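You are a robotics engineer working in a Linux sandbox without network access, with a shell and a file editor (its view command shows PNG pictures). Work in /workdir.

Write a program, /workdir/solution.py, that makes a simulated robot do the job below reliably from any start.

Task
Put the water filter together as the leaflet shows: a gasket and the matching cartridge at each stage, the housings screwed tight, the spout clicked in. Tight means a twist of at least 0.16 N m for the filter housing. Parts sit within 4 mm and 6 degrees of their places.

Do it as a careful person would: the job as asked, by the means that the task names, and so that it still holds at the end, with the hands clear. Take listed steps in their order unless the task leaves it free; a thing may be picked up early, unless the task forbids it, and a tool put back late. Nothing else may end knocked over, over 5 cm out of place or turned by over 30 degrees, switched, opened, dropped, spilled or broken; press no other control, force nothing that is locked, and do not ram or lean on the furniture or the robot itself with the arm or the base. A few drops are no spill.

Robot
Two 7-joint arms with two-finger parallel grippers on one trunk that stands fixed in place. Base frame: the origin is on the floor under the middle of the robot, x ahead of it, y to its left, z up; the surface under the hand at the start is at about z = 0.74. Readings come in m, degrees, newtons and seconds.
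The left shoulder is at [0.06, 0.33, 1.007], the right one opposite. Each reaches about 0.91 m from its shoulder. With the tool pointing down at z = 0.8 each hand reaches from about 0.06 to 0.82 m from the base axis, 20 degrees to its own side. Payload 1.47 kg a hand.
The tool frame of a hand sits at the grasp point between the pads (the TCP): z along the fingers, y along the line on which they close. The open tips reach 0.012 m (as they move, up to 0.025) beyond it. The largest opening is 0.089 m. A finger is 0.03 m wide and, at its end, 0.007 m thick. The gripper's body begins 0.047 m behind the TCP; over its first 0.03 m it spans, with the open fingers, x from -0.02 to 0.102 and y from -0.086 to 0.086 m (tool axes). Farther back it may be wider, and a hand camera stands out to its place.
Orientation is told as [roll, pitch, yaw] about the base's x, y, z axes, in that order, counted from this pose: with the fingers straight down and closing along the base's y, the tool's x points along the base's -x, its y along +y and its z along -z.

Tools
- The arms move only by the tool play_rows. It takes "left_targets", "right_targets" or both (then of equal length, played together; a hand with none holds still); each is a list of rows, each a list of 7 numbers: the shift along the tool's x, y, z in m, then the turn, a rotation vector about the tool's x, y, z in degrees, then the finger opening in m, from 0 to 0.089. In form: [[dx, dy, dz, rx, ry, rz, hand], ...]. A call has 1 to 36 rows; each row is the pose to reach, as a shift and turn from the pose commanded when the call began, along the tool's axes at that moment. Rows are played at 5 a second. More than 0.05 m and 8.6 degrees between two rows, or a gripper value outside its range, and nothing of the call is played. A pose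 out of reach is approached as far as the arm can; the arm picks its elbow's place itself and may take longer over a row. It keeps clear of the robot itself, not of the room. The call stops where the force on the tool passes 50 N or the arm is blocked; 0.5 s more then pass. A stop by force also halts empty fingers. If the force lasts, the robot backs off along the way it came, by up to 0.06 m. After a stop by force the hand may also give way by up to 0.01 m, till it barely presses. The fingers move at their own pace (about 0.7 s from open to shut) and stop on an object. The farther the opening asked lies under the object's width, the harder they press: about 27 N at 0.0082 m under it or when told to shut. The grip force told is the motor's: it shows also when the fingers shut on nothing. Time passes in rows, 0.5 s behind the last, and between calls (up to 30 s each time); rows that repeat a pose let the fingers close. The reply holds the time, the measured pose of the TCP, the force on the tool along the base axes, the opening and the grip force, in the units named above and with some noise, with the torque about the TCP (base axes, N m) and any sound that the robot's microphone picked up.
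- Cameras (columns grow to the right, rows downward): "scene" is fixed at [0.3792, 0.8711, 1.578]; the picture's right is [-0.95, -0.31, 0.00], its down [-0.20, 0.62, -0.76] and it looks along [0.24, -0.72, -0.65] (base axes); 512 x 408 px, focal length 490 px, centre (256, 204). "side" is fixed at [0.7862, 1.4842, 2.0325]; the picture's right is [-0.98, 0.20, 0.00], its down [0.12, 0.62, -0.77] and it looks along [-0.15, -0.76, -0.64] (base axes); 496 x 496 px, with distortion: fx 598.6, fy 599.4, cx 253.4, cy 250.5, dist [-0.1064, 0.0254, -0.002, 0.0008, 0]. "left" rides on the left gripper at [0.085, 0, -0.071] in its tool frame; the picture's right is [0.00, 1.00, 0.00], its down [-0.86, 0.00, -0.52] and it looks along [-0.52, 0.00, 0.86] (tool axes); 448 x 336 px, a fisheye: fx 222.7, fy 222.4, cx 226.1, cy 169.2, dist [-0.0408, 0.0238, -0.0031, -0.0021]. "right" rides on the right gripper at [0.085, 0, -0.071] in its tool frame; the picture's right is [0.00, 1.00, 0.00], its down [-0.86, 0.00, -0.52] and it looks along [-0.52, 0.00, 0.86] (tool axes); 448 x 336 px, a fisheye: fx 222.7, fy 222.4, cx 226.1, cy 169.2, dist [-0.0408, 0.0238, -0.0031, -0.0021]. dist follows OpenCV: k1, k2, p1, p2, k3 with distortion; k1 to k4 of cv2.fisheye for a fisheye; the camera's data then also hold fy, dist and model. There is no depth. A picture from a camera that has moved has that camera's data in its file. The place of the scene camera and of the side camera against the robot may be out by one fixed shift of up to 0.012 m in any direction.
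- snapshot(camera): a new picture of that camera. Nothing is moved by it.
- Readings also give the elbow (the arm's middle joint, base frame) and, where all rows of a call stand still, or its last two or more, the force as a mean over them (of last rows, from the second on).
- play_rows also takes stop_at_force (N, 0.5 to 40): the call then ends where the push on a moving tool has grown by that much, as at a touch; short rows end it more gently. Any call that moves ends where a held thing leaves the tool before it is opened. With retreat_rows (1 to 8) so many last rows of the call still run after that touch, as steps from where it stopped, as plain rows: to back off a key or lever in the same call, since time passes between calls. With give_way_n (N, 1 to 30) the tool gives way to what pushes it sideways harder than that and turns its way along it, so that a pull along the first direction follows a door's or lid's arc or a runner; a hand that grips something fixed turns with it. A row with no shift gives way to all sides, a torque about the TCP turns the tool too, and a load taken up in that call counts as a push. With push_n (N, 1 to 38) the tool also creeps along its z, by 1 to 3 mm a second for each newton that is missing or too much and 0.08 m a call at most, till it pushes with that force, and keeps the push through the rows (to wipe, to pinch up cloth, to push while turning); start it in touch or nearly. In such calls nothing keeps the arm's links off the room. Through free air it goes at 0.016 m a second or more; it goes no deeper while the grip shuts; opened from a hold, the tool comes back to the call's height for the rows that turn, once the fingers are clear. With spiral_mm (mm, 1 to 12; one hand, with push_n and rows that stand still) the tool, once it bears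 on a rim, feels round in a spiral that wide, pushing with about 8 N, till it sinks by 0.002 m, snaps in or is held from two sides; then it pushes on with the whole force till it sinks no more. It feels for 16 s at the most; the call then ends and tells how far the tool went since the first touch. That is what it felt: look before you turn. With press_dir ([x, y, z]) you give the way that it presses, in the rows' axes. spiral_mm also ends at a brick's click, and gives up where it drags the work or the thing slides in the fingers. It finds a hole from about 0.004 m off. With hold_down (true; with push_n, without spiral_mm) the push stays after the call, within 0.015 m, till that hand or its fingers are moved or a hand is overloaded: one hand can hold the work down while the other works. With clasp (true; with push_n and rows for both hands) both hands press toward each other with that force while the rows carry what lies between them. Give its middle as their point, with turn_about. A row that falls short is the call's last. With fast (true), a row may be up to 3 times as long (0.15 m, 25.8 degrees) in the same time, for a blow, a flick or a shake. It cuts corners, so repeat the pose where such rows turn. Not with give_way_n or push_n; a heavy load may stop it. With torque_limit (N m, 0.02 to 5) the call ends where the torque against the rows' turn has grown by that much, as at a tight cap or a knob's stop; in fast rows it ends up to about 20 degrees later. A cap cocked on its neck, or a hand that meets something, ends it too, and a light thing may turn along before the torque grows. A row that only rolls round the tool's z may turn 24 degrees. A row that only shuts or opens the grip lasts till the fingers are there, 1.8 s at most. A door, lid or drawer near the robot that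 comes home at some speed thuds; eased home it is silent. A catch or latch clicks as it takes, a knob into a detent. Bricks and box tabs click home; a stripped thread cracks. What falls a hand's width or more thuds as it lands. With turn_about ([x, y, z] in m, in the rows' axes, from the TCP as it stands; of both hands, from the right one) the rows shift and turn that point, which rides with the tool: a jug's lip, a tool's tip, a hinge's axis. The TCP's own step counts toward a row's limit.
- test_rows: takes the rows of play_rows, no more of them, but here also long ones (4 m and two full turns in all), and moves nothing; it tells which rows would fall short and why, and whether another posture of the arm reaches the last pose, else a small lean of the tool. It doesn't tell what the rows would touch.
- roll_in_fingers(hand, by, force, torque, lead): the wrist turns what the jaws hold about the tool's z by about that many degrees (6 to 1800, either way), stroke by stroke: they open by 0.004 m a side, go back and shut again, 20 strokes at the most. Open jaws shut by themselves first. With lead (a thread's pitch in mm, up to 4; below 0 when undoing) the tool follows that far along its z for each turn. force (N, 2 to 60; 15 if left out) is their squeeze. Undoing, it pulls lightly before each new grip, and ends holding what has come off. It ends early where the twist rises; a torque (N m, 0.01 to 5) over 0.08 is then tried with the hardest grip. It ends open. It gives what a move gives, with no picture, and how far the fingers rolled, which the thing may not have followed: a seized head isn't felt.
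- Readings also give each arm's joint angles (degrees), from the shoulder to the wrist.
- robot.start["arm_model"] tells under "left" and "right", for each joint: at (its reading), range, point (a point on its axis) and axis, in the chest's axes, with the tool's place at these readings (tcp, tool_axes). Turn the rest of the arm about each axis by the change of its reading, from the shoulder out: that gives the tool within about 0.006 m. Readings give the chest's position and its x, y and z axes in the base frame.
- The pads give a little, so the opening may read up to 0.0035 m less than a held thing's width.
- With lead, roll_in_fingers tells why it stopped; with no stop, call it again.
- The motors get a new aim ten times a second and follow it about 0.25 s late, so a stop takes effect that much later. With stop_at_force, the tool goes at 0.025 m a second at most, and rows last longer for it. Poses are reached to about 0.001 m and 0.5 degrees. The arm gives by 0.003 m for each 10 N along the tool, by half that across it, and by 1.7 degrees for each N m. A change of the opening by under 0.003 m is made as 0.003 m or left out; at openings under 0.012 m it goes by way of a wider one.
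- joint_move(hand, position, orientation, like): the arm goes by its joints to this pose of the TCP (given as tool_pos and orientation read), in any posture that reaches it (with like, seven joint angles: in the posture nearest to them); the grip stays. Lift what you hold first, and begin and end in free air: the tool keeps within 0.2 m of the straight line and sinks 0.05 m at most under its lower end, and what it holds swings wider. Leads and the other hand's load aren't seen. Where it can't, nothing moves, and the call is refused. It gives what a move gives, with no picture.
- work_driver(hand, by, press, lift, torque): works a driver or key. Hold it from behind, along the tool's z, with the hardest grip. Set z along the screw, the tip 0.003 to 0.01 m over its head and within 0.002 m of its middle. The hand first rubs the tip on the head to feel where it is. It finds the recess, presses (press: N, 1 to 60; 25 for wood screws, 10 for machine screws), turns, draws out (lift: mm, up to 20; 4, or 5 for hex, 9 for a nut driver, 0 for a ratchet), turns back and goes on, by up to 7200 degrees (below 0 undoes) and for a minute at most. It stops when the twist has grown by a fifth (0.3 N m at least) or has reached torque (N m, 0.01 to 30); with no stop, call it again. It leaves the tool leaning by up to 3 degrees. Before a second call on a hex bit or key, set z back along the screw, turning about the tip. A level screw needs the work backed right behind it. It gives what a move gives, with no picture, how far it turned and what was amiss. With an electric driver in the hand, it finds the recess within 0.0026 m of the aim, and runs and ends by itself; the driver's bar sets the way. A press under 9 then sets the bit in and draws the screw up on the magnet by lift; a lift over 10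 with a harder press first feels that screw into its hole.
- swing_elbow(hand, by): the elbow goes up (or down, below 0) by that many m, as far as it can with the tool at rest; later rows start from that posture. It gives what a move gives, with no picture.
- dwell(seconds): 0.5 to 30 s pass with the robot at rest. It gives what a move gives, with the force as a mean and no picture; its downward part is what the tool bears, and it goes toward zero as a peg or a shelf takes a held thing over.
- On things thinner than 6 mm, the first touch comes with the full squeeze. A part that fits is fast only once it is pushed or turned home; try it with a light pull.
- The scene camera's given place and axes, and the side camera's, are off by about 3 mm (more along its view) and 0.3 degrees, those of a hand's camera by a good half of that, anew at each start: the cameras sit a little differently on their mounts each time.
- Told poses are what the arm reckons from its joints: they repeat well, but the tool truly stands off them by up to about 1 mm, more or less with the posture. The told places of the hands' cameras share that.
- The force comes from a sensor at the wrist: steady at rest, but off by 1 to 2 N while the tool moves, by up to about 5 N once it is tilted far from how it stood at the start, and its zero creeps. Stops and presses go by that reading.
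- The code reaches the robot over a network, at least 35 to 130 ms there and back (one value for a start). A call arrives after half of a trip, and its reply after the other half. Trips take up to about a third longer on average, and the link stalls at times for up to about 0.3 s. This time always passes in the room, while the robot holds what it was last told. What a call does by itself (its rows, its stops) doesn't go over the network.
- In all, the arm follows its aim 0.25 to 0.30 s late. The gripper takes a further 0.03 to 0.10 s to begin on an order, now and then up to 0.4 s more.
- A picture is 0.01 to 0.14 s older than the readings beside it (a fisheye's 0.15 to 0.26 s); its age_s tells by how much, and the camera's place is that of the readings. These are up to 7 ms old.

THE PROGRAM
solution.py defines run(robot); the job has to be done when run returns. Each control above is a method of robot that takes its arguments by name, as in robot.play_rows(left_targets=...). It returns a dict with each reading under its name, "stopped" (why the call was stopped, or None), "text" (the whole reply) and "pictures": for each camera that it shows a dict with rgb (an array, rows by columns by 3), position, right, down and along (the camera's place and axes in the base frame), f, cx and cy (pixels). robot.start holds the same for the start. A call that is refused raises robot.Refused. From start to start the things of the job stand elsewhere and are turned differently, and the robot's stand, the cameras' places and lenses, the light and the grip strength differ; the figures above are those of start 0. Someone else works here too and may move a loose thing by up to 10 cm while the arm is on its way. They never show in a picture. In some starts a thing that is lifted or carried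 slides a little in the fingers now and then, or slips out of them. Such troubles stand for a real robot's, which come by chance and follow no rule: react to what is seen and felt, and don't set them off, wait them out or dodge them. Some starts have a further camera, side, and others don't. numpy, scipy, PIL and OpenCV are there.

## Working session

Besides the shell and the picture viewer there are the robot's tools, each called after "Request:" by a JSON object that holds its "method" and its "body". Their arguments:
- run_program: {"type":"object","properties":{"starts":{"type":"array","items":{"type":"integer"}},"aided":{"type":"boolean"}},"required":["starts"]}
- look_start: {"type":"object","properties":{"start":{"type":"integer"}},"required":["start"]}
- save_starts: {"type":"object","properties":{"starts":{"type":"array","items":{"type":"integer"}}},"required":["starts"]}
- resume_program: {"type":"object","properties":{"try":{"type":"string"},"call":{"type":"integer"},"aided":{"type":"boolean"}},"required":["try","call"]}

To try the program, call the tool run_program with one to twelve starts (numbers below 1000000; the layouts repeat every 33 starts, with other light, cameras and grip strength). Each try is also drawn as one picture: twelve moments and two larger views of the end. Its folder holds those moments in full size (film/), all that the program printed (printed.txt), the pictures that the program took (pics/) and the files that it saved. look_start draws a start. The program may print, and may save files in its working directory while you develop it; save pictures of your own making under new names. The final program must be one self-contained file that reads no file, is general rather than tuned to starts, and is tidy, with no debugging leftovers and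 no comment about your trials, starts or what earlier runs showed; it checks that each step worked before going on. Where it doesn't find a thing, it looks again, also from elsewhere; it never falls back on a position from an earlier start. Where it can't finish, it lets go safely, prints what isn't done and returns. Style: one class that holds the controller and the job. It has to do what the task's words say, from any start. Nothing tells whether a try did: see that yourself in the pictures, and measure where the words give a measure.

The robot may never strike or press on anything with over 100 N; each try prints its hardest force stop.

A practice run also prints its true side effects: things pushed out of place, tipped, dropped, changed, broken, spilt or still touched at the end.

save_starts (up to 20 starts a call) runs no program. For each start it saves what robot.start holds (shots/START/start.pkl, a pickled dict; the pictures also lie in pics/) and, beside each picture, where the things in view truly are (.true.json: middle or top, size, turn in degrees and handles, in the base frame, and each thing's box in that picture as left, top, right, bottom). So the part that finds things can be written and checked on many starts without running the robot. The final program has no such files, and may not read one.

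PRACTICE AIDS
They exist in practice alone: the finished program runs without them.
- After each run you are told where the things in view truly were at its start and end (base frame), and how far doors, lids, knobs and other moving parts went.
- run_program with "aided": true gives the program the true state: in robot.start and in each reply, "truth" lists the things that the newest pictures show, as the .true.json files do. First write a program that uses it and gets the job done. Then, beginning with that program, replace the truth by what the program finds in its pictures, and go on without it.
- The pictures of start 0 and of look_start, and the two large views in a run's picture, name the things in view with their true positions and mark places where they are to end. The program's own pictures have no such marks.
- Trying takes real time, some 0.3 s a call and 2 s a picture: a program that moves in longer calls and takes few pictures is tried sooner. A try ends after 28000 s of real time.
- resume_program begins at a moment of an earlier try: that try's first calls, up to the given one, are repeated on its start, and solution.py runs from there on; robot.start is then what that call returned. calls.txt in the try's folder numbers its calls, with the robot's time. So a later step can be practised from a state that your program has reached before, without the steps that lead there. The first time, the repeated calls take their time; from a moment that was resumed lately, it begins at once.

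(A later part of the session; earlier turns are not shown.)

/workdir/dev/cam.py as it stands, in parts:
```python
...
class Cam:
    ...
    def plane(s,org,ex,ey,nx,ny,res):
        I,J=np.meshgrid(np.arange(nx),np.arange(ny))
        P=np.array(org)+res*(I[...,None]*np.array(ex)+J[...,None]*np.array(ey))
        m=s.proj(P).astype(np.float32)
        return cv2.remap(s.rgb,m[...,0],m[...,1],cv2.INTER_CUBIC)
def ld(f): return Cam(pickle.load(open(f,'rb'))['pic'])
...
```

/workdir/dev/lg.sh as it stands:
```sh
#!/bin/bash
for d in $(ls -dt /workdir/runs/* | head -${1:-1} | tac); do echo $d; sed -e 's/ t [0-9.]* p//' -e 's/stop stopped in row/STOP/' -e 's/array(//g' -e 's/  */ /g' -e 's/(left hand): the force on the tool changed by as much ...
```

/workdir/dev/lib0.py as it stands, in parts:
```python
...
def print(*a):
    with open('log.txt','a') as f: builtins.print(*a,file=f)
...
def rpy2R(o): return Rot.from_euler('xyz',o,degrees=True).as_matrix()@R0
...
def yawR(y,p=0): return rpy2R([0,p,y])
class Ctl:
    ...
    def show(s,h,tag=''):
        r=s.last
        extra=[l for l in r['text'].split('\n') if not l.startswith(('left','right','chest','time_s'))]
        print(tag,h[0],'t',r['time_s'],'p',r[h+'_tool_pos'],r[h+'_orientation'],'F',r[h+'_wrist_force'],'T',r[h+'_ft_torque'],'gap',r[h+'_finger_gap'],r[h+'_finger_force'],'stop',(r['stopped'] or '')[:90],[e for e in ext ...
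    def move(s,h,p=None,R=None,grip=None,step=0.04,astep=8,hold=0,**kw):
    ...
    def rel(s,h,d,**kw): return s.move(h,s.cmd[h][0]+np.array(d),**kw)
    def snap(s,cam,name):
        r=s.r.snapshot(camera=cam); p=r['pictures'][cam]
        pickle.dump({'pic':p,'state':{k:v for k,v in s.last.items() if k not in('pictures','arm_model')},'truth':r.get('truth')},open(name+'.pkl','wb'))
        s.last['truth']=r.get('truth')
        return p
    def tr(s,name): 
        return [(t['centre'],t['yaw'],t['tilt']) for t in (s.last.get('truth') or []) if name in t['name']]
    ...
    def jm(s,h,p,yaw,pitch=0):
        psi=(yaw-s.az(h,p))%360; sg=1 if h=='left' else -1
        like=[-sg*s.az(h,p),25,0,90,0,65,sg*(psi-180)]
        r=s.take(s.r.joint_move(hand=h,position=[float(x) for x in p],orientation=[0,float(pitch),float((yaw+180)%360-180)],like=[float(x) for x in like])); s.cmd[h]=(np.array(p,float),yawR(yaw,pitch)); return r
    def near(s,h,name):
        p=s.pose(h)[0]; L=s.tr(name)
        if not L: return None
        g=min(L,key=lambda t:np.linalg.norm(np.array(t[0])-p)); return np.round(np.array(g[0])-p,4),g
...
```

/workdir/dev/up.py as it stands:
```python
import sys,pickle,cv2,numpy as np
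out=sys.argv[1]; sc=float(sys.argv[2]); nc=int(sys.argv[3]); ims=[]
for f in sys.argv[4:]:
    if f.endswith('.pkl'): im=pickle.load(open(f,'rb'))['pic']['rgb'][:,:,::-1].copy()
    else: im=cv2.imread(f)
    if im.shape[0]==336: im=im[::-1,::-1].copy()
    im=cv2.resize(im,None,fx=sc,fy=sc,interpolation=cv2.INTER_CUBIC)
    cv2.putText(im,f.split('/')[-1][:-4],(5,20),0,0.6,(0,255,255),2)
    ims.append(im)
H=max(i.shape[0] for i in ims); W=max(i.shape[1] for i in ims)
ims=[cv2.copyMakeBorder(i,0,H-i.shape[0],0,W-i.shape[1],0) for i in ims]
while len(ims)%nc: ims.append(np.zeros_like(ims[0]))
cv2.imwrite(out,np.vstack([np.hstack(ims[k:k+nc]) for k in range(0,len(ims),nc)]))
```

```bash
cd /workdir; dev/lg.sh 1 300 | grep -v '^left\|^chest'
```

```text
/workdir/runs/014_start0
roll ([ 0.0003, -0.0007, -0.0506]), ([0.645, -0.07, 0.838], 15.0, 0)) r [0.6447, -0.0693, 0.8886] [0.0, 0.1, 79.1] F [-0.4, -0.2, -0.1] T [0.03, -0.06, 0.0] gap 0.0716 0.1 stop ['fingers rolled: 700.0', 'strokes: 5']
back r [0.645, -0.071, 0.8887] [0.1, 0.0, -3.4] F [-0.3, -0.1, 0.0] T [0.03, -0.05, 0.0] gap 0.0716 0.0 stop 
grip r [0.6451, -0.0702, 0.8886] [0.2, -0.1, -3.3] F [0.7, 2.4, 1.8] T [0.07, -0.07, 0.02] gap 0.058 27.2 stop 
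([0.645, -0.07, 0.838], 11.0, 0) b -90.0 r [0.6451, -0.0702, 0.8885] [0.2, -0.2, -3.7] F [-4.8, 1.6, 14.7] T [0.07, -0.01, 0.05] gap 0.058 26.9 stop 
([0.645, -0.07, 0.838], 11.0, 0) b -90.0 r [0.6452, -0.0702, 0.8885] [0.2, -0.2, -3.7] F [-4.7, 1.7, 14.7] T [0.05, 0.01, 0.04] gap 0.058 27.0 stop 
([0.645, -0.07, 0.838], 11.0, 0) b -90.0 r [0.6452, -0.0702, 0.8885] [0.2, -0.2, -3.7] F [-4.7, 1.7, 14.7] T [0.04, 0.02, 0.04] gap 0.058 26.7 stop 
([0.645, -0.07, 0.838], 11.0, 0) b -90.0 r [0.6452, -0.0702, 0.8885] [0.2, -0.2, -3.7] F [-4.7, 1.6, 14.6] T [0.06, 0.0, 0.04] gap 0.058 26.8 stop 
([0.645, -0.07, 0.838], 11.0, 0) b -90.0 r [0.6452, -0.0702, 0.8885] [0.2, -0.2, -3.7] F [-4.7, 1.9, 14.6] T [0.04, 0.0, 0.03] gap 0.058 26.9 stop 
([0.645, -0.07, 0.838], 11.0, 0) b -90.0 r [0.6452, -0.0702, 0.8885] [0.2, -0.2, -3.7] F [-4.5, 1.9, 14.5] T [0.03, 0.04, 0.03] gap 0.058 27.1 stop 
([0.645, -0.07, 0.838], 11.0, 0) b -90.0 r [0.6452, -0.0702, 0.8885] [0.2, -0.2, -3.7] F [-4.5, 1.8, 14.5] T [0.03, 0.03, 0.03] gap 0.058 26.8 stop 
([0.645, -0.07, 0.838], 11.0, 0) b -90.0 r [0.6452, -0.0702, 0.8885] [0.2, -0.2, -3.7] F [-4.6, 1.8, 14.6] T [0.04, 0.01, 0.02] gap 0.058 26.6 stop 
([0.645, -0.07, 0.838], 11.0, 0) b -90.0 r [0.6452, -0.0702, 0.8885] [0.2, -0.2, -3.7] F [-4.6, 1.9, 14.5] T [0.04, 0.0, 0.01] gap 0.058 26.7 stop 
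([0.645, -0.07, 0.838], 11.0, 0) b -90.0 r [0.6452, -0.0702, 0.8885] [0.2, -0.2, -3.7] F [-4.5, 1.8, 14.6] T [0.05, 0.02, 0.03] gap 0.058 26.2 stop 
([0.645, -0.07, 0.838], 11.0, 0) b -90.0 r [0.6452, -0.0702, 0.8885] [0.2, -0.2, -3.7] F [-4.4, 1.9, 14.6] T [0.04, 0.04, 0.01] gap 0.058 27.3 stop 
([0.645, -0.07, 0.838], 11.0, 0) b -90.0 r [0.6452, -0.0702, 0.8885] [0.2, -0.2, -3.7] F [-4.3, 1.9, 14.7] T [0.04, 0.03, 0.02] gap 0.058 26.4 stop 
([0.645, -0.07, 0.838], 11.0, 0) b -90.0 r [0.6452, -0.0702, 0.8885] [0.2, -0.2, -3.7] F [-4.4, 1.9, 14.6] T [0.03, 0.03, 0.03] gap 0.058 27.3 stop 
([0.645, -0.07, 0.838], 11.0, 0) b -90.0 r [0.6452, -0.0702, 0.8885] [0.2, -0.2, -3.7] F [-4.3, 1.7, 14.6] T [0.04, 0.05, 0.02] gap 0.058 27.4 stop 
([0.645, -0.07, 0.838], 11.0, 0) b -90.0 r [0.6452, -0.0702, 0.8885] [0.2, -0.2, -3.7] F [-4.3, 2.0, 14.5] T [0.02, 0.05, 0.01] gap 0.058 26.9 stop 
([0.645, -0.07, 0.838], 11.0, 0) b -90.0 r [0.6452, -0.0702, 0.8885] [0.2, -0.2, -3.7] F [-4.2, 1.9, 14.4] T [0.04, 0.04, 0.02] gap 0.058 26.9 stop 
([0.645, -0.07, 0.838], 11.0, 0) b -90.0 r [0.6453, -0.0702, 0.8885] [0.2, -0.2, -3.8] F [-4.3, 1.8, 14.6] T [0.06, 0.05, 0.01] gap 0.058 27.0 stop 
([0.645, -0.07, 0.838], 11.0, 0) b -90.0 r [0.6453, -0.0702, 0.8884] [0.2, -0.2, -3.8] F [-4.2, 2.0, 14.4] T [0.01, 0.05, 0.0] gap 0.058 26.9 stop 
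([0.645, -0.07, 0.838], 11.0, 0) b -90.0 r [0.6453, -0.0702, 0.8884] [0.2, -0.2, -3.8] F [-4.2, 2.0, 14.5] T [0.02, 0.04, 0.0] gap 0.058 27.3 stop 
([0.645, -0.07, 0.838], 11.0, 0) b -90.0 r [0.6453, -0.0702, 0.8884] [0.2, -0.2, -3.8] F [-4.3, 2.1, 14.6] T [0.01, 0.05, 0.03] gap 0.058 27.0 stop 
([0.645, -0.07, 0.838], 11.0, 0) b -90.0 r [0.6453, -0.0703, 0.8884] [0.2, -0.2, -3.7] F [-4.2, 2.0, 14.6] T [0.01, 0.06, 0.01] gap 0.058 27.1 stop 
([0.645, -0.07, 0.838], 11.0, 0) b -90.0 r [0.6453, -0.0703, 0.8884] [0.2, -0.2, -3.8] F [-4.2, 1.9, 14.5] T [0.04, 0.03, 0.01] gap 0.058 26.6 stop 
([0.645, -0.07, 0.838], 11.0, 0) b -90.0 r [0.6453, -0.0703, 0.8884] [0.2, -0.2, -3.7] F [-4.2, 1.8, 14.6] T [0.05, 0.05, 0.01] gap 0.058 26.6 stop 
([0.645, -0.07, 0.838], 11.0, 0) b -90.0 r [0.6453, -0.0703, 0.8884] [0.2, -0.2, -3.7] F [-4.1, 2.0, 14.4] T [0.03, 0.06, 0.0] gap 0.058 26.4 stop 
([0.645, -0.07, 0.838], 11.0, 0) b -90.0 r [0.6453, -0.0703, 0.8884] [0.2, -0.2, -3.7] F [-4.0, 1.9, 14.7] T [0.03, 0.05, 0.02] gap 0.058 27.2 stop 
([0.645, -0.07, 0.838], 11.0, 0) b -90.0 r [0.6453, -0.0703, 0.8884] [0.2, -0.2, -3.7] F [-3.9, 1.9, 14.6] T [0.03, 0.05, 0.01] gap 0.058 26.9 stop 
([0.645, -0.07, 0.838], 11.0, 0) b -90.0 r [0.6453, -0.0703, 0.8884] [0.2, -0.2, -3.7] F [-4.0, 1.8, 14.7] T [0.04, 0.05, 0.03] gap 0.058 27.5 stop 
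([0.645, -0.07, 0.838], 11.0, 0) b -90.0 r [0.6453, -0.0703, 0.8884] [0.2, -0.2, -3.7] F [-4.0, 1.9, 14.5] T [0.04, 0.05, 0.01] gap 0.058 27.2 stop 
([0.645, -0.07, 0.838], 11.0, 0) b -90.0 r [0.6453, -0.0703, 0.8884] [0.2, -0.2, -3.7] F [-4.0, 2.1, 14.6] T [0.01, 0.06, 0.01] gap 0.058 26.7 stop 
([0.645, -0.07, 0.838], 11.0, 0) b -90.0 r [0.6453, -0.0703, 0.8884] [0.2, -0.2, -3.7] F [-4.0, 2.0, 14.5] T [0.01, 0.05, 0.01] gap 0.058 27.1 stop 
([0.645, -0.07, 0.838], 11.0, 0) b -90.0 r [0.6453, -0.0703, 0.8884] [0.2, -0.2, -3.7] F [-4.1, 1.9, 14.5] T [0.02, 0.04, 0.03] gap 0.058 27.1 stop 
([0.645, -0.07, 0.838], 11.0, 0) b -90.0 r [0.6453, -0.0703, 0.8884] [0.2, -0.2, -3.7] F [-4.0, 1.9, 14.5] T [0.03, 0.04, 0.02] gap 0.058 26.9 stop 
([0.645, -0.07, 0.838], 11.0, 0) b -90.0 r [0.6453, -0.0703, 0.8884] [0.2, -0.2, -3.7] F [-4.0, 1.9, 14.6] T [0.02, 0.04, 0.01] gap 0.058 27.2 stop 
([0.645, -0.07, 0.838], 11.0, 0) b -90.0 r [0.6453, -0.0703, 0.8884] [0.2, -0.2, -3.7] F [-4.0, 2.0, 14.7] T [0.01, 0.05, 0.01] gap 0.058 27.0 stop 
([0.645, -0.07, 0.838], 11.0, 0) b -90.0 r [0.6453, -0.0703, 0.8884] [0.2, -0.2, -3.7] F [-3.9, 2.1, 14.5] T [0.01, 0.05, 0.0] gap 0.058 26.9 stop 
([0.645, -0.07, 0.838], 11.0, 0) b -90.0 r [0.6453, -0.0703, 0.8884] [0.2, -0.2, -3.7] F [-3.8, 1.8, 14.7] T [0.04, 0.07, 0.01] gap 0.058 26.4 stop 
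([0.645, -0.07, 0.838], 11.0, 0) b -90.0 r [0.6453, -0.0703, 0.8884] [0.2, -0.2, -3.7] F [-3.8, 2.0, 14.6] T [0.02, 0.06, 0.01] gap 0.058 27.1 stop 
([0.645, -0.07, 0.838], 11.0, 0) b -90.0 r [0.6453, -0.0703, 0.8884] [0.2, -0.2, -3.7] F [-3.7, 2.1, 14.6] T [0.02, 0.07, 0.02] gap 0.058 27.0 stop 
([0.645, -0.07, 0.838], 11.0, 0) b -90.0 r [0.6453, -0.0703, 0.8884] [0.2, -0.2, -3.7] F [-3.8, 2.0, 14.6] T [0.01, 0.05, 0.0] gap 0.058 27.2 stop 
([0.645, -0.07, 0.838], 11.0, 0) b -90.0 r [0.6454, -0.0703, 0.8884] [0.2, -0.2, -3.7] F [-3.8, 2.0, 14.6] T [0.0, 0.04, 0.01] gap 0.058 27.1 stop 
([0.645, -0.07, 0.838], 11.0, 0) b -90.0 r [0.6454, -0.0703, 0.8884] [0.2, -0.2, -3.7] F [-3.8, 2.0, 14.6] T [0.01, 0.06, 0.01] gap 0.058 26.9 stop 
([0.645, -0.07, 0.838], 11.0, 0) b -90.0 r [0.6454, -0.0703, 0.8884] [0.2, -0.2, -3.7] F [-3.8, 2.0, 14.6] T [0.01, 0.05, 0.0] gap 0.058 26.6 stop 
([0.645, -0.07, 0.838], 11.0, 0) b -90.0 r [0.6454, -0.0703, 0.8884] [0.2, -0.2, -3.7] F [-3.9, 2.1, 14.7] T [0.0, 0.03, 0.01] gap 0.058 27.2 stop 
([0.645, -0.07, 0.838], 11.0, 0) b -90.0 r [0.6454, -0.0703, 0.8884] [0.2, -0.2, -3.7] F [-3.8, 2.1, 14.6] T [0.0, 0.05, 0.01] gap 0.058 26.3 stop 
([0.645, -0.07, 0.838], 11.0, 0) b -90.0 r [0.6454, -0.0703, 0.8884] [0.2, -0.2, -3.7] F [-3.9, 2.0, 14.7] T [0.01, 0.04, 0.01] gap 0.058 26.3 stop 
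([0.645, -0.07, 0.838], 11.0, 0) b -90.0 r [0.6454, -0.0703, 0.8884] [0.2, -0.2, -3.7] F [-3.8, 2.1, 14.6] T [0.01, 0.05, 0.0] gap 0.058 26.8 stop 
([0.645, -0.07, 0.838], 11.0, 0) b -90.0 r [0.6454, -0.0703, 0.8884] [0.2, -0.2, -3.7] F [-3.7, 2.0, 14.7] T [0.01, 0.06, 0.02] gap 0.058 26.6 stop 
([0.645, -0.07, 0.838], 11.0, 0) b -90.0 r [0.6454, -0.0703, 0.8884] [0.2, -0.2, -3.7] F [-3.7, 2.1, 14.5] T [0.0, 0.04, 0.02] gap 0.058 27.3 stop 
([0.645, -0.07, 0.838], 11.0, 0) b -90.0 r [0.6454, -0.0703, 0.8884] [0.2, -0.2, -3.8] F [-3.7, 2.0, 14.7] T [0.01, 0.06, 0.01] gap 0.058 26.9 stop 
([0.645, -0.07, 0.838], 11.0, 0) b -90.0 r [0.6454, -0.0703, 0.8884] [0.2, -0.2, -3.8] F [-3.7, 2.0, 14.5] T [0.01, 0.04, 0.0] gap 0.058 26.8 stop 
([0.645, -0.07, 0.838], 11.0, 0) b -90.0 r [0.6454, -0.0703, 0.8884] [0.2, -0.2, -3.8] F [-3.7, 2.0, 14.7] T [0.02, 0.04, 0.01] gap 0.058 27.0 stop 
([0.645, -0.07, 0.838], 11.0, 0) b -90.0 r [0.6454, -0.0703, 0.8884] [0.2, -0.2, -3.8] F [-3.7, 2.0, 14.4] T [0.02, 0.02, 0.0] gap 0.058 26.7 stop 
([0.645, -0.07, 0.838], 11.0, 0) b -90.0 r [0.6454, -0.0703, 0.8884] [0.2, -0.2, -3.8] F [-3.7, 2.0, 14.5] T [0.03, 0.02, 0.02] gap 0.058 26.8 stop 
([0.645, -0.07, 0.838], 11.0, 0) b -90.0 r [0.6454, -0.0703, 0.8884] [0.2, -0.2, -3.8] F [-3.6, 2.1, 14.6] T [0.01, 0.06, 0.02] gap 0.058 26.9 stop 
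([0.645, -0.07, 0.838], 11.0, 0) b -90.0 r [0.6454, -0.0703, 0.8884] [0.2, -0.2, -3.8] F [-3.7, 2.1, 14.5] T [0.01, 0.03, 0.02] gap 0.058 26.2 stop 
([0.645, -0.07, 0.838], 11.0, 0) b -90.0 r [0.6454, -0.0703, 0.8884] [0.2, -0.2, -3.8] F [-3.7, 2.1, 14.5] T [0.01, 0.04, 0.01] gap 0.058 26.7 stop 
([0.645, -0.07, 0.838], 11.0, 0) b -90.0 r [0.6454, -0.0703, 0.8883] [0.2, -0.2, -3.8] F [-3.8, 2.1, 14.5] T [0.02, 0.02, 0.0] gap 0.058 26.9 stop 
([0.645, -0.07, 0.838], 11.0, 0) b -90.0 r [0.6454, -0.0703, 0.8883] [0.2, -0.2, -3.8] F [-3.7, 2.0, 14.5] T [0.02, 0.04, 0.01] gap 0.058 26.5 stop 
([0.645, -0.07, 0.838], 11.0, 0) b -90.0 r [0.6454, -0.0703, 0.8883] [0.2, -0.2, -3.8] F [-3.7, 2.1, 14.5] T [0.0, 0.02, 0.02] gap 0.058 26.2 stop 
([0.645, -0.07, 0.838], 11.0, 0) b -90.0 r [0.6454, -0.0703, 0.8883] [0.2, -0.2, -3.8] F [-3.7, 2.1, 14.6] T [0.0, 0.03, 0.01] gap 0.058 26.9 stop 
```

```bash
cd /workdir; sed -n '54,57p' runs/014_start0/calls.txt; cat > dev/exp9.py <<'E'
def run(robot):
    c=Ctl(robot); h='right'; n='housing'; c.grip[h]=0.072
    c.snap(h,'h0')
    for k in range(2): c.move(h,R=c.cmd[h][1]@Rot.from_euler('z',-125,degrees=True).as_matrix(),astep=20)
    c.show(h,'back')
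    c.move(h,grip=0.04,hold=3); c.show(h,'grip')
    c.move(h,hold=2,push_n=15)
    for k in range(36):
        R=c.cmd[h][1]@Rot.from_euler('z',7,degrees=True).as_matrix()
        r=c.move(h,R=R,hold=2); print(c.near(h,n)[1],c.tr('base')[0][1],r['right_orientation'][2],r['right_wrist_force'],r['right_ft_torque'][2],[l for l in r['text'].split('\n') if not l.startswith(('left','right','chest','time_s'))])
        if abs(c.tr('base')[0][1]+90)>8: break
E
cat dev/lib0.py dev/exp9.py > solution.py
```

```text
54 85.1 s snapshot
55 133.4 s roll_in_fingers
56 137.3 s play_rows
57 139.0 s play_rows
```

Request:
{"method": "resume_program", "body": {"try": "014_start0", "call": 55, "aided": true}}

```text
start 0: the program ran to its end; ended at 188 s after 41 calls; force stops 0; side effects: purifier jar0 is still touched; picture: runs/015_start0/film.png
truly, at the start (base frame, m): rubber gasket middle [0.667, 0.41, 0.755], turned -85.0 degrees; sediment cartridge middle [0.775, 0.302, 0.791], turned 160.0 degrees; rubber gasket middle [0.675, 0.322, 0.755], turned -85.0 degrees; carbon cartridge middle [0.767, 0.243, 0.791], turned -85.0 degrees; rubber gasket middle [0.684, 0.235, 0.755], turned -85.0 degrees; mineral cartridge middle [0.756, 0.437, 0.791], turned -18.0 degrees; filter housing middle [0.745, -0.277, 0.804], turned -84.0 degrees; filter housing middle [0.754, -0.364, 0.804], turned -84.0 degrees; filter housing middle [0.689, -0.474, 0.804], turned -34.0 degrees; gooseneck spout middle [0.64, -0.332, 0.837], turned -84.0 degrees; filter base middle [0.645, -0.012, 0.772], turned -90.0 degrees; parts tray middle [0.724, -0.367, 0.759], turned -84.0 degrees
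truly, at the end (base frame, m): rubber gasket middle [0.667, 0.41, 0.755], turned -85.0 degrees; sediment cartridge middle [0.775, 0.302, 0.791], turned 160.0 degrees; rubber gasket middle [0.675, 0.322, 0.755], turned -85.0 degrees; carbon cartridge middle [0.767, 0.243, 0.791], turned -85.0 degrees; rubber gasket middle [0.643, -0.07, 0.775], turned -86.0 degrees; mineral cartridge middle [0.644, -0.07, 0.835], turned -23.0 degrees; filter housing middle [0.644, -0.07, 0.838], turned -86.0 degrees; filter housing middle [0.754, -0.364, 0.804], turned -84.0 degrees; filter housing middle [0.689, -0.474, 0.804], turned -34.0 degrees; gooseneck spout middle [0.64, -0.332, 0.837], turned -84.0 degrees; filter base middle [0.645, -0.012, 0.773], turned -91.0 degrees; leaflet middle [0.949, 0.036, 0.873], turned -94.0 degrees; parts tray middle [0.724, -0.367, 0.759], turned -84.0 degrees; parts tray middle [0.717, 0.326, 0.746], turned -85.0 degrees
```

```bash
cd /workdir; dev/lg.sh 1 200 | grep -v '^left\|^chest'
```

```text
/workdir/runs/015_start0
back r [0.645, -0.07, 0.8885] [0.0, 0.0, -30.6] F [-0.3, -0.1, -0.1] T [0.02, -0.04, 0.01] gap 0.0716 0.0 stop 
grip r [0.6449, -0.0699, 0.8882] [0.0, 0.0, -30.6] F [-0.4, -0.1, -0.1] T [0.05, -0.05, 0.02] gap 0.058 26.8 stop 
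([0.645, -0.07, 0.838], 8.0, 0) -90.0 -37.7 [-7.6, -3.7, 15.1] 0.03 []
([0.645, -0.07, 0.838], 1.0, 0) -90.0 -44.7 [-7.6, -4.2, 14.8] 0.04 []
([0.645, -0.07, 0.838], -6.0, 0) -90.0 -51.5 [-7.7, -3.3, 14.6] 0.03 []
([0.645, -0.07, 0.838], -13.0, 0) -90.0 -58.4 [-8.0, -4.0, 15.1] 0.03 []
([0.645, -0.07, 0.838], -20.0, 0) -90.0 -65.7 [-7.6, -3.8, 13.7] 0.04 []
([0.645, -0.07, 0.838], -27.0, 0) -90.0 -72.6 [-7.3, -3.5, 13.9] 0.02 []
([0.645, -0.07, 0.838], -34.0, 0) -90.0 -79.6 [-4.6, -2.3, 13.0] 0.04 []
([0.645, -0.07, 0.838], -41.0, 0) -90.0 -86.6 [-4.7, -2.6, 13.0] 0.03 []
([0.645, -0.07, 0.838], -48.0, 0) -90.0 -93.6 [-5.2, -2.7, 12.8] 0.03 []
([0.645, -0.07, 0.838], -55.0, 0) -90.0 -100.3 [-4.6, -2.0, 11.2] 0.04 []
([0.645, -0.07, 0.838], -62.0, 0) -90.0 -107.5 [-4.3, -2.2, 11.1] 0.11 []
([0.645, -0.07, 0.838], -69.0, 0) -90.0 -114.2 [-4.3, -2.1, 11.1] 0.18 []
([0.645, -0.07, 0.838], -76.0, 0) -90.0 -121.3 [-4.7, -2.4, 11.3] 0.25 []
([0.645, -0.07, 0.838], -82.0, 0) -90.0 -127.9 [-4.5, -2.3, 11.3] 0.3 []
([0.645, -0.07, 0.838], -84.0, 0) -90.0 -135.1 [-1.5, -1.3, 9.1] 0.23 []
([0.645, -0.07, 0.838], -84.0, 0) -90.0 -141.6 [-0.5, -0.7, 7.7] 0.64 []
([0.645, -0.07, 0.838], -84.0, 0) -90.0 -148.4 [0.6, -0.9, 7.1] 0.82 []
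([0.645, -0.07, 0.838], -84.0, 0) -90.0 -155.6 [0.8, -0.6, 5.0] 0.56 []
([0.645, -0.07, 0.838], -84.0, 0) -90.0 -162.9 [-0.3, -0.7, 5.3] 0.37 []
([0.645, -0.07, 0.838], -84.0, 0) -90.0 -169.7 [-2.2, -0.9, 5.3] 0.5 []
([0.645, -0.07, 0.838], -84.0, 0) -90.0 -176.3 [-0.1, -2.3, 4.6] 0.79 []
([0.645, -0.07, 0.838], -85.0, 0) -90.0 176.6 [0.5, -1.3, 3.4] 0.66 []
([0.645, -0.07, 0.838], -85.0, 0) -90.0 169.4 [0.9, -0.4, 3.2] 0.45 []
([0.645, -0.07, 0.838], -84.0, 0) -90.0 161.9 [-0.1, -1.2, 3.1] 0.28 []
([0.645, -0.07, 0.838], -85.0, 0) -90.0 155.6 [1.7, -1.5, 3.0] 0.74 []
([0.645, -0.07, 0.838], -85.0, 0) -90.0 148.6 [0.4, -1.1, 3.1] 0.68 []
([0.645, -0.07, 0.838], -85.0, 0) -90.0 141.6 [0.1, -1.1, 2.5] 0.52 []
([0.645, -0.07, 0.838], -85.0, 0) -90.0 133.8 [0.3, -0.6, 2.2] 0.3 []
([0.645, -0.07, 0.838], -85.0, 0) -90.0 127.4 [-0.3, -0.5, 2.7] 0.64 []
([0.645, -0.07, 0.838], -85.0, 0) -90.0 121.2 [-0.2, 1.8, 0.4] 0.98 []
([0.644, -0.07, 0.838], -85.0, 0) -91.0 113.3 [0.7, -0.8, 0.1] 0.54 []
([0.644, -0.07, 0.838], -85.0, 0) -91.0 105.8 [-3.4, 0.4, 0.6] 0.32 []
([0.644, -0.07, 0.838], -85.0, 0) -91.0 99.4 [-3.7, -1.4, 0.7] 0.54 []
([0.644, -0.07, 0.838], -85.0, 0) -91.0 92.9 [-3.5, -1.9, 0.8] 0.8 []
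([0.643, -0.07, 0.838], -86.0, 0) -91.0 85.4 [-2.3, 0.8, 0.0] 0.63 []
([0.644, -0.07, 0.838], -86.0, 0) -91.0 78.2 [-4.5, -1.7, 0.0] 0.53 []
```

```bash
cd /workdir; cat > dev/exp10.py <<'E'
def run(robot):
    c=Ctl(robot); h='right'; n='spout'
    by=c.tr('base')[0][0][1]
    s=c.tr(n)[0]; yaw=s[1]+90; u=np.array([np.cos(np.radians(yaw)),np.sin(np.radians(yaw)),0])
    P=np.array(s[0])+u*0.028
    # side views of the spout
    c.jm(h,[P[0]-0.03,P[1]-0.02,1.02],-80); c.snap(h,'v0')
    c.move(h,[P[0]-0.03,P[1]-0.07,0.98],rpy2R([0,-30,-80])); c.snap(h,'v1')
    c.move(h,[P[0]-0.03,P[1]-0.02,1.02],yawR(-80))
    c.jm(h,[P[0]-0.03,P[1],1.02],yaw); c.snap(h,'v2')
    G=P-u*0.012
    c.move(h,[G[0],G[1],0.97],grip=0.04); c.snap(h,'v3')
    c.move(h,[G[0],G[1],0.915]); c.snap(h,'v4'); c.move(h,grip=0.0,hold=3); c.show(h,'grip %s'%(c.near(h,n),)); c.snap(h,'v5')
    c.rel(h,[0,0,0.07],step=0.02); c.show(h,'lift %s'%(c.near(h,n),)); c.snap(h,'v6')
    c.move(h,[0.645-0.012,by-0.133,0.975],yawR(0)); c.show(h,'over %s'%(c.near(h,n),)); c.snap(h,'v7')
    c.jm('left',[0.60,by+0.02,0.90],-75,-35); c.snap('left','w0')
    c.jm('left',[0.52,by-0.06,0.84],-30,-45); c.snap('left','w1')
    c.rel(h,[0,0,-0.05],stop_at_force=3,step=0.002); c.show(h,'down %s'%(c.near(h,n),)); c.snap(h,'v8'); c.snap('left','w2')
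E
cat dev/lib0.py dev/exp10.py > solution.py
```

```text
(no output)
```

Request:
{"method": "run_program", "body": {"starts": [0], "aided": true}}

```text
start 0: the program ran to its end; ended at 32 s after 24 calls; force stops 0; side effects: purifier spout is still touched; picture: runs/016_start0/film.png
truly, at the start (base frame, m): rubber gasket middle [0.667, 0.41, 0.755], turned -85.0 degrees; sediment cartridge middle [0.775, 0.302, 0.791], turned 160.0 degrees; rubber gasket middle [0.675, 0.322, 0.755], turned -85.0 degrees; carbon cartridge middle [0.767, 0.243, 0.791], turned -85.0 degrees; rubber gasket middle [0.684, 0.235, 0.755], turned -85.0 degrees; mineral cartridge middle [0.756, 0.437, 0.791], turned -18.0 degrees; filter housing middle [0.745, -0.277, 0.804], turned -84.0 degrees; filter housing middle [0.754, -0.364, 0.804], turned -84.0 degrees; filter housing middle [0.689, -0.474, 0.804], turned -34.0 degrees; gooseneck spout middle [0.64, -0.332, 0.837], turned -84.0 degrees; filter base middle [0.645, -0.012, 0.772], turned -90.0 degrees; parts tray middle [0.724, -0.367, 0.759], turned -84.0 degrees
truly, at the end (base frame, m): rubber gasket middle [0.667, 0.41, 0.755], turned -85.0 degrees; sediment cartridge middle [0.775, 0.302, 0.791], turned 160.0 degrees; rubber gasket middle [0.675, 0.322, 0.755], turned -85.0 degrees; carbon cartridge middle [0.767, 0.243, 0.791], turned -85.0 degrees; rubber gasket middle [0.684, 0.235, 0.755], turned -85.0 degrees; mineral cartridge middle [0.756, 0.437, 0.791], turned -18.0 degrees; filter housing middle [0.745, -0.277, 0.804], turned -84.0 degrees; filter housing middle [0.754, -0.364, 0.804], turned -84.0 degrees; filter housing middle [0.689, -0.474, 0.804], turned -34.0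 degrees; gooseneck spout middle [0.616, -0.145, 0.882], turned -90.0 degrees; filter base middle [0.645, -0.012, 0.772], turned -90.0 degrees; parts tray middle [0.724, -0.367, 0.759], turned -84.0 degrees; leaflet middle [0.949, 0.036, 0.873], turned -94.0 degrees
```

```bash
cd /workdir; dev/lg.sh 1 300; d=$(ls -dt runs/* | head -1); python dev/up.py view/v1.png 1.1 4 $d/v{0,1,2,3,4,5,6,7,8}.pkl $d/w{0,1,2}.pkl
```

```text
/workdir/runs/016_start0
grip ([-0.0158, -0.0014, -0.0783]), ([0.64, -0.332, 0.837], -84.0, 2)) r [0.6558, -0.3306, 0.9153] [-0.1, -0.2, 6.2] F [0.1, -0.4, 0.0] T [0.03, 0.0, 0.0] gap 0.0088 27.1 stop 
lift ([-0.0156, -0.0015, -0.0778]), ([0.64, -0.332, 0.907], -84.0, 2)) r [0.6556, -0.3305, 0.9848] [-0.1, -0.1, 6.2] F [0.1, -0.3, -1.1] T [0.05, 0.01, 0.0] gap 0.0088 26.3 stop 
over ([-0.0163, 0.0006, -0.0785]), ([0.617, -0.145, 0.897], -90.0, 2)) r [0.6333, -0.1456, 0.9755] [0.1, -0.1, 0.1] F [0.2, -0.8, -0.9] T [0.08, 0.01, 0.01] gap 0.0088 26.9 stop 
down ([-0.0165, -0.0003, -0.0776]), ([0.616, -0.145, 0.882], -90.0, 1)) r [0.6325, -0.1447, 0.9596] [0.1, -0.2, 0.0] F [-0.2, -0.1, -0.9] T [0.02, -0.01, 0.0] gap 0.0088 26.7 STOP 11 force
```

View /workdir/view/v1.png

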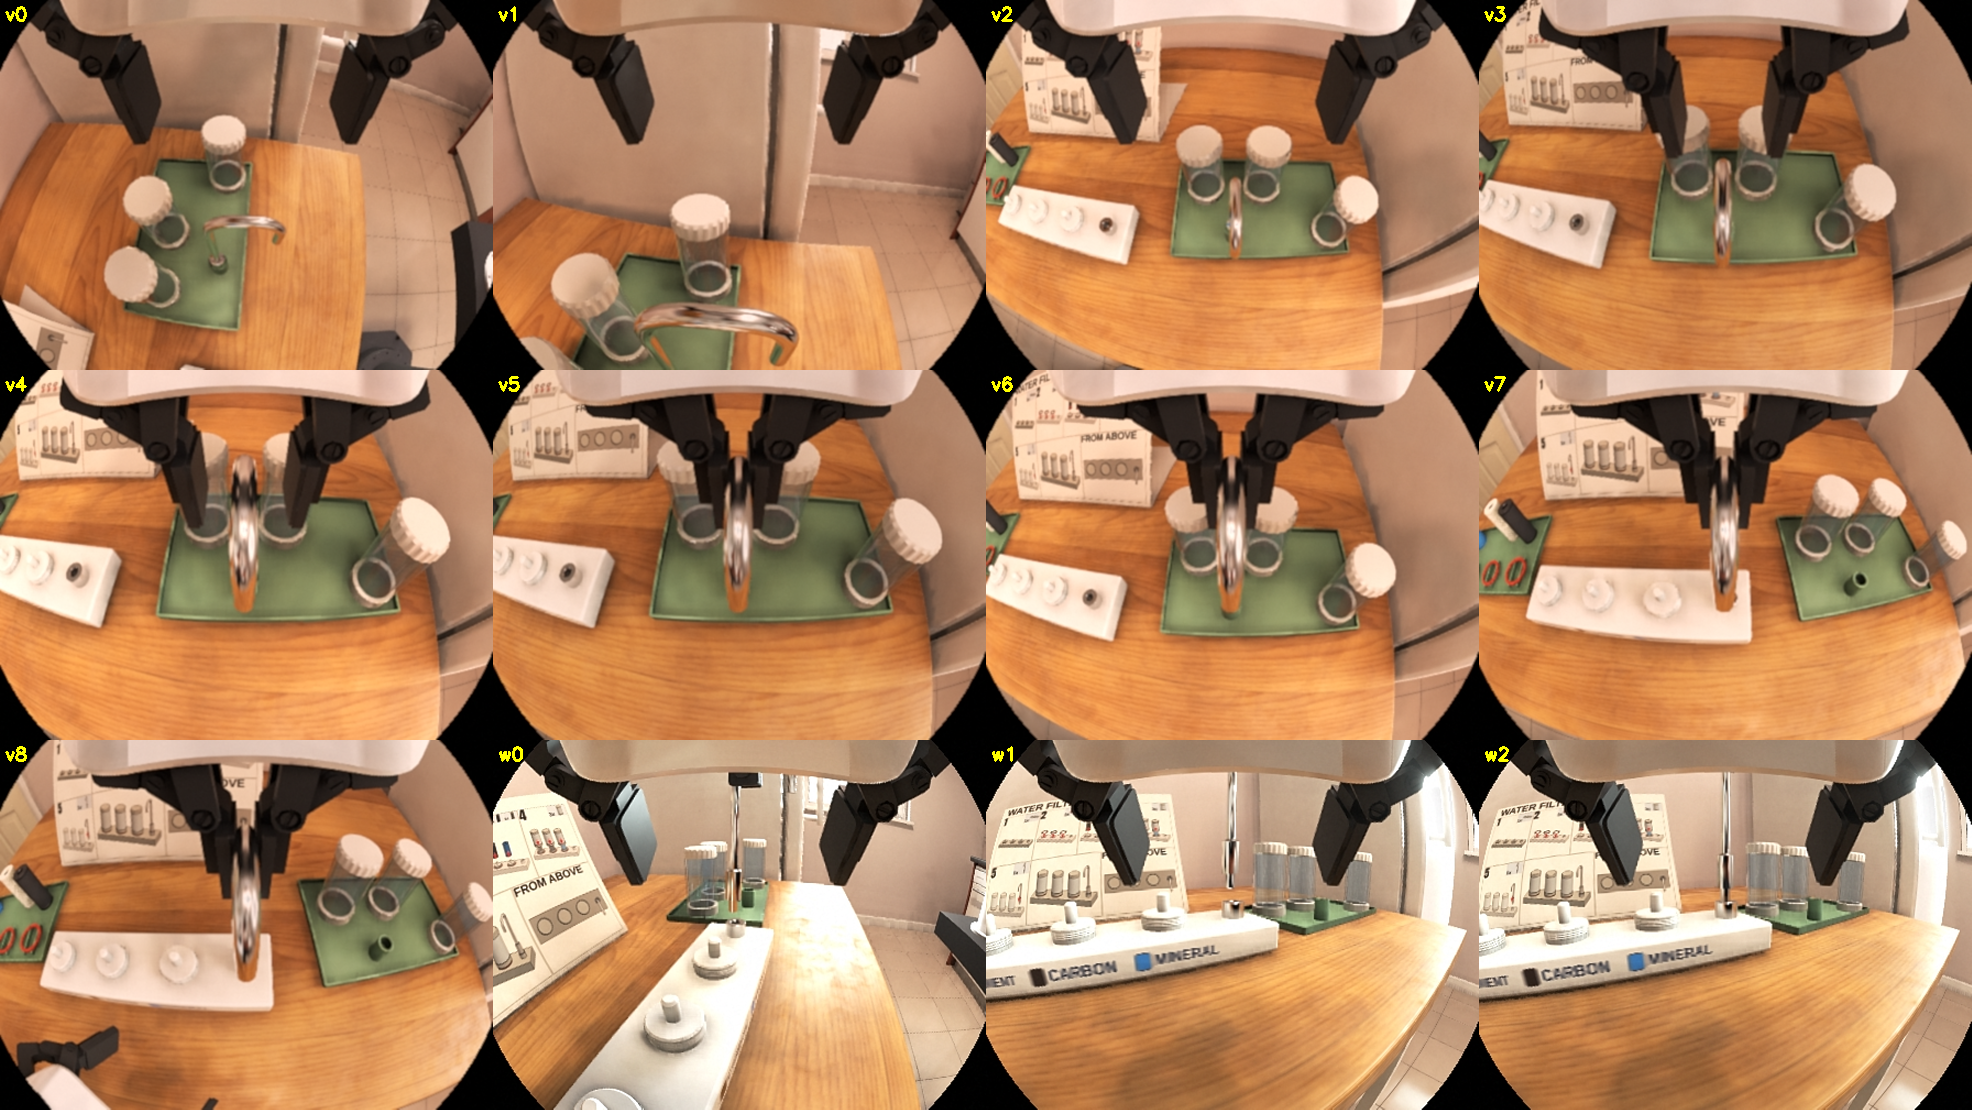

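```bash
cd /workdir; cat > /tmp/a.py <<'E'
import sys; sys.path.insert(0,'dev')
from cam import *
ims=[]
for n in ('w0','w1','w2'):
    c=ld(f'runs/016_start0/{n}.pkl')
    P=np.array([0.645,-0.145,0.79]); d=P-c.o; d[2]=0; d/=np.linalg.norm(d); ex=np.array([d[1],-d[0],0])
    res=0.00015; W=0.07;Hh=0.11
    im=c.plane(P-ex*W/2+[0,0,0.08],ex,[0,0,-1],int(W/res),int(Hh/res),res)[:,:,::-1].copy()
    for z in range(760,871,10):
        j=int((0.87-z/1000)/res); cv2.line(im,(0,j),(10,j),(0,255,0)); cv2.putText(im,str(z),(12,j+4),0,0.4,(0,200,0))
    for k in range(-30,31,5):
        i=int((W/2+k/1000)/res); cv2.line(im,(i,0),(i,10+10*(k==0)),(0,255,0))
    print(n,c.o,ex); ims.append(im)
cv2.imwrite('view/v2.png',np.hstack(ims))
E
python /tmp/a.py
```

```text
w0 [0.5717 0.1159 0.9092] [-0.96272604 -0.27047842  0.        ]
w1 [ 0.4245 -0.0166  0.83  ] [-0.50321296 -0.86416244  0.        ]
w2 [ 0.4245 -0.0166  0.83  ] [-0.50321296 -0.86416244  0.        ]
```

View /workdir/view/v2.png

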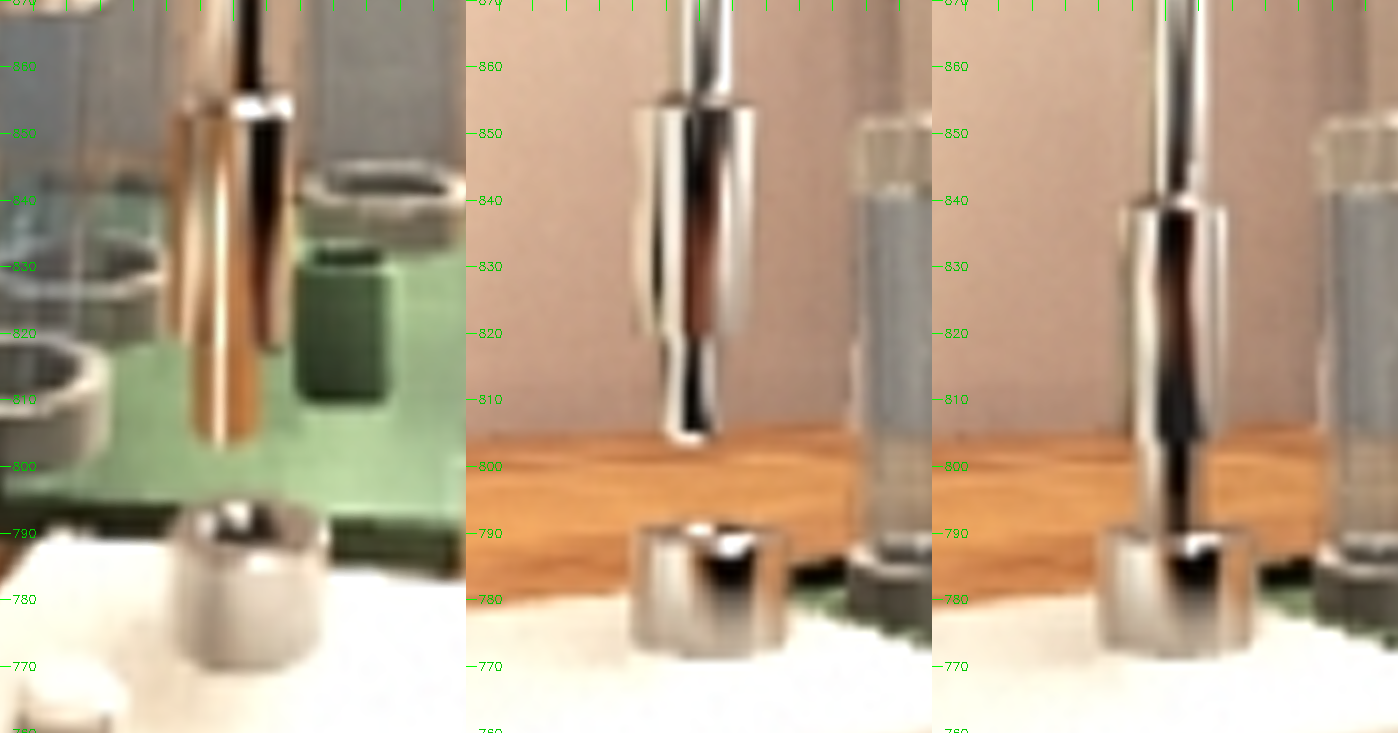

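```bash
cd /workdir; cat > dev/exp11.py <<'E'
def run(robot):
    c=Ctl(robot); h='right'; n='spout'; c.grip[h]=0.0
    c.snap(h,'a')
    for k in range(22):
        r=c.rel(h,[0,0,-0.001],hold=1); c.show(h,'%s'%(c.near(h,n)[1],))
        if r['right_wrist_force'][2]>30: break
    c.snap('left','w0')
    c.move(h,hold=5,push_n=20); c.show(h,'push %s'%(c.near(h,n)[1],))
    c.snap('left','w1')
    for k in range(8):
        r=c.rel(h,[0,0,0.0012],hold=1); c.show(h,'%s'%(c.near(h,n)[1],))
        if r['right_wrist_force'][2]<-5: break
    c.move(h,grip=0.03,hold=2); c.rel(h,[0,0,0.06]); c.snap(h,'b'); c.snap('left','w2'); print(c.tr(n))
E
cat dev/lib0.py dev/exp11.py > solution.py
```

```text
(no output)
```

Request:
{"method": "resume_program", "body": {"try": "016_start0", "call": 24, "aided": true}}

```text
start 0: the program ran to its end; ended at 70 s after 38 calls; force stops 0; side effects: none; picture: runs/017_start0/film.png
truly, at the start (base frame, m): rubber gasket middle [0.667, 0.41, 0.755], turned -85.0 degrees; sediment cartridge middle [0.775, 0.302, 0.791], turned 160.0 degrees; rubber gasket middle [0.675, 0.322, 0.755], turned -85.0 degrees; carbon cartridge middle [0.767, 0.243, 0.791], turned -85.0 degrees; rubber gasket middle [0.684, 0.235, 0.755], turned -85.0 degrees; mineral cartridge middle [0.756, 0.437, 0.791], turned -18.0 degrees; filter housing middle [0.745, -0.277, 0.804], turned -84.0 degrees; filter housing middle [0.754, -0.364, 0.804], turned -84.0 degrees; filter housing middle [0.689, -0.474, 0.804], turned -34.0 degrees; gooseneck spout middle [0.64, -0.332, 0.837], turned -84.0 degrees; filter base middle [0.645, -0.012, 0.772], turned -90.0 degrees; parts tray middle [0.724, -0.367, 0.759], turned -84.0 degrees
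truly, at the end (base frame, m): rubber gasket middle [0.667, 0.41, 0.755], turned -85.0 degrees; sediment cartridge middle [0.775, 0.302, 0.791], turned 160.0 degrees; rubber gasket middle [0.675, 0.322, 0.755], turned -85.0 degrees; carbon cartridge middle [0.767, 0.243, 0.791], turned -85.0 degrees; rubber gasket middle [0.684, 0.235, 0.755], turned -85.0 degrees; mineral cartridge middle [0.756, 0.437, 0.791], turned -18.0 degrees; filter housing middle [0.745, -0.277, 0.804], turned -84.0 degrees; filter housing middle [0.754, -0.364, 0.804], turned -84.0 degrees; filter housing middle [0.689, -0.474, 0.804], turned -34.0 degrees; gooseneck spout middle [0.617, -0.146, 0.867], turned -90.0 degrees; filter base middle [0.645, -0.012, 0.772], turned -90.0 degrees; parts tray middle [0.724, -0.367, 0.759], turned -84.0 degrees; leaflet middle [0.949, 0.036, 0.873], turned -94.0 degrees
```

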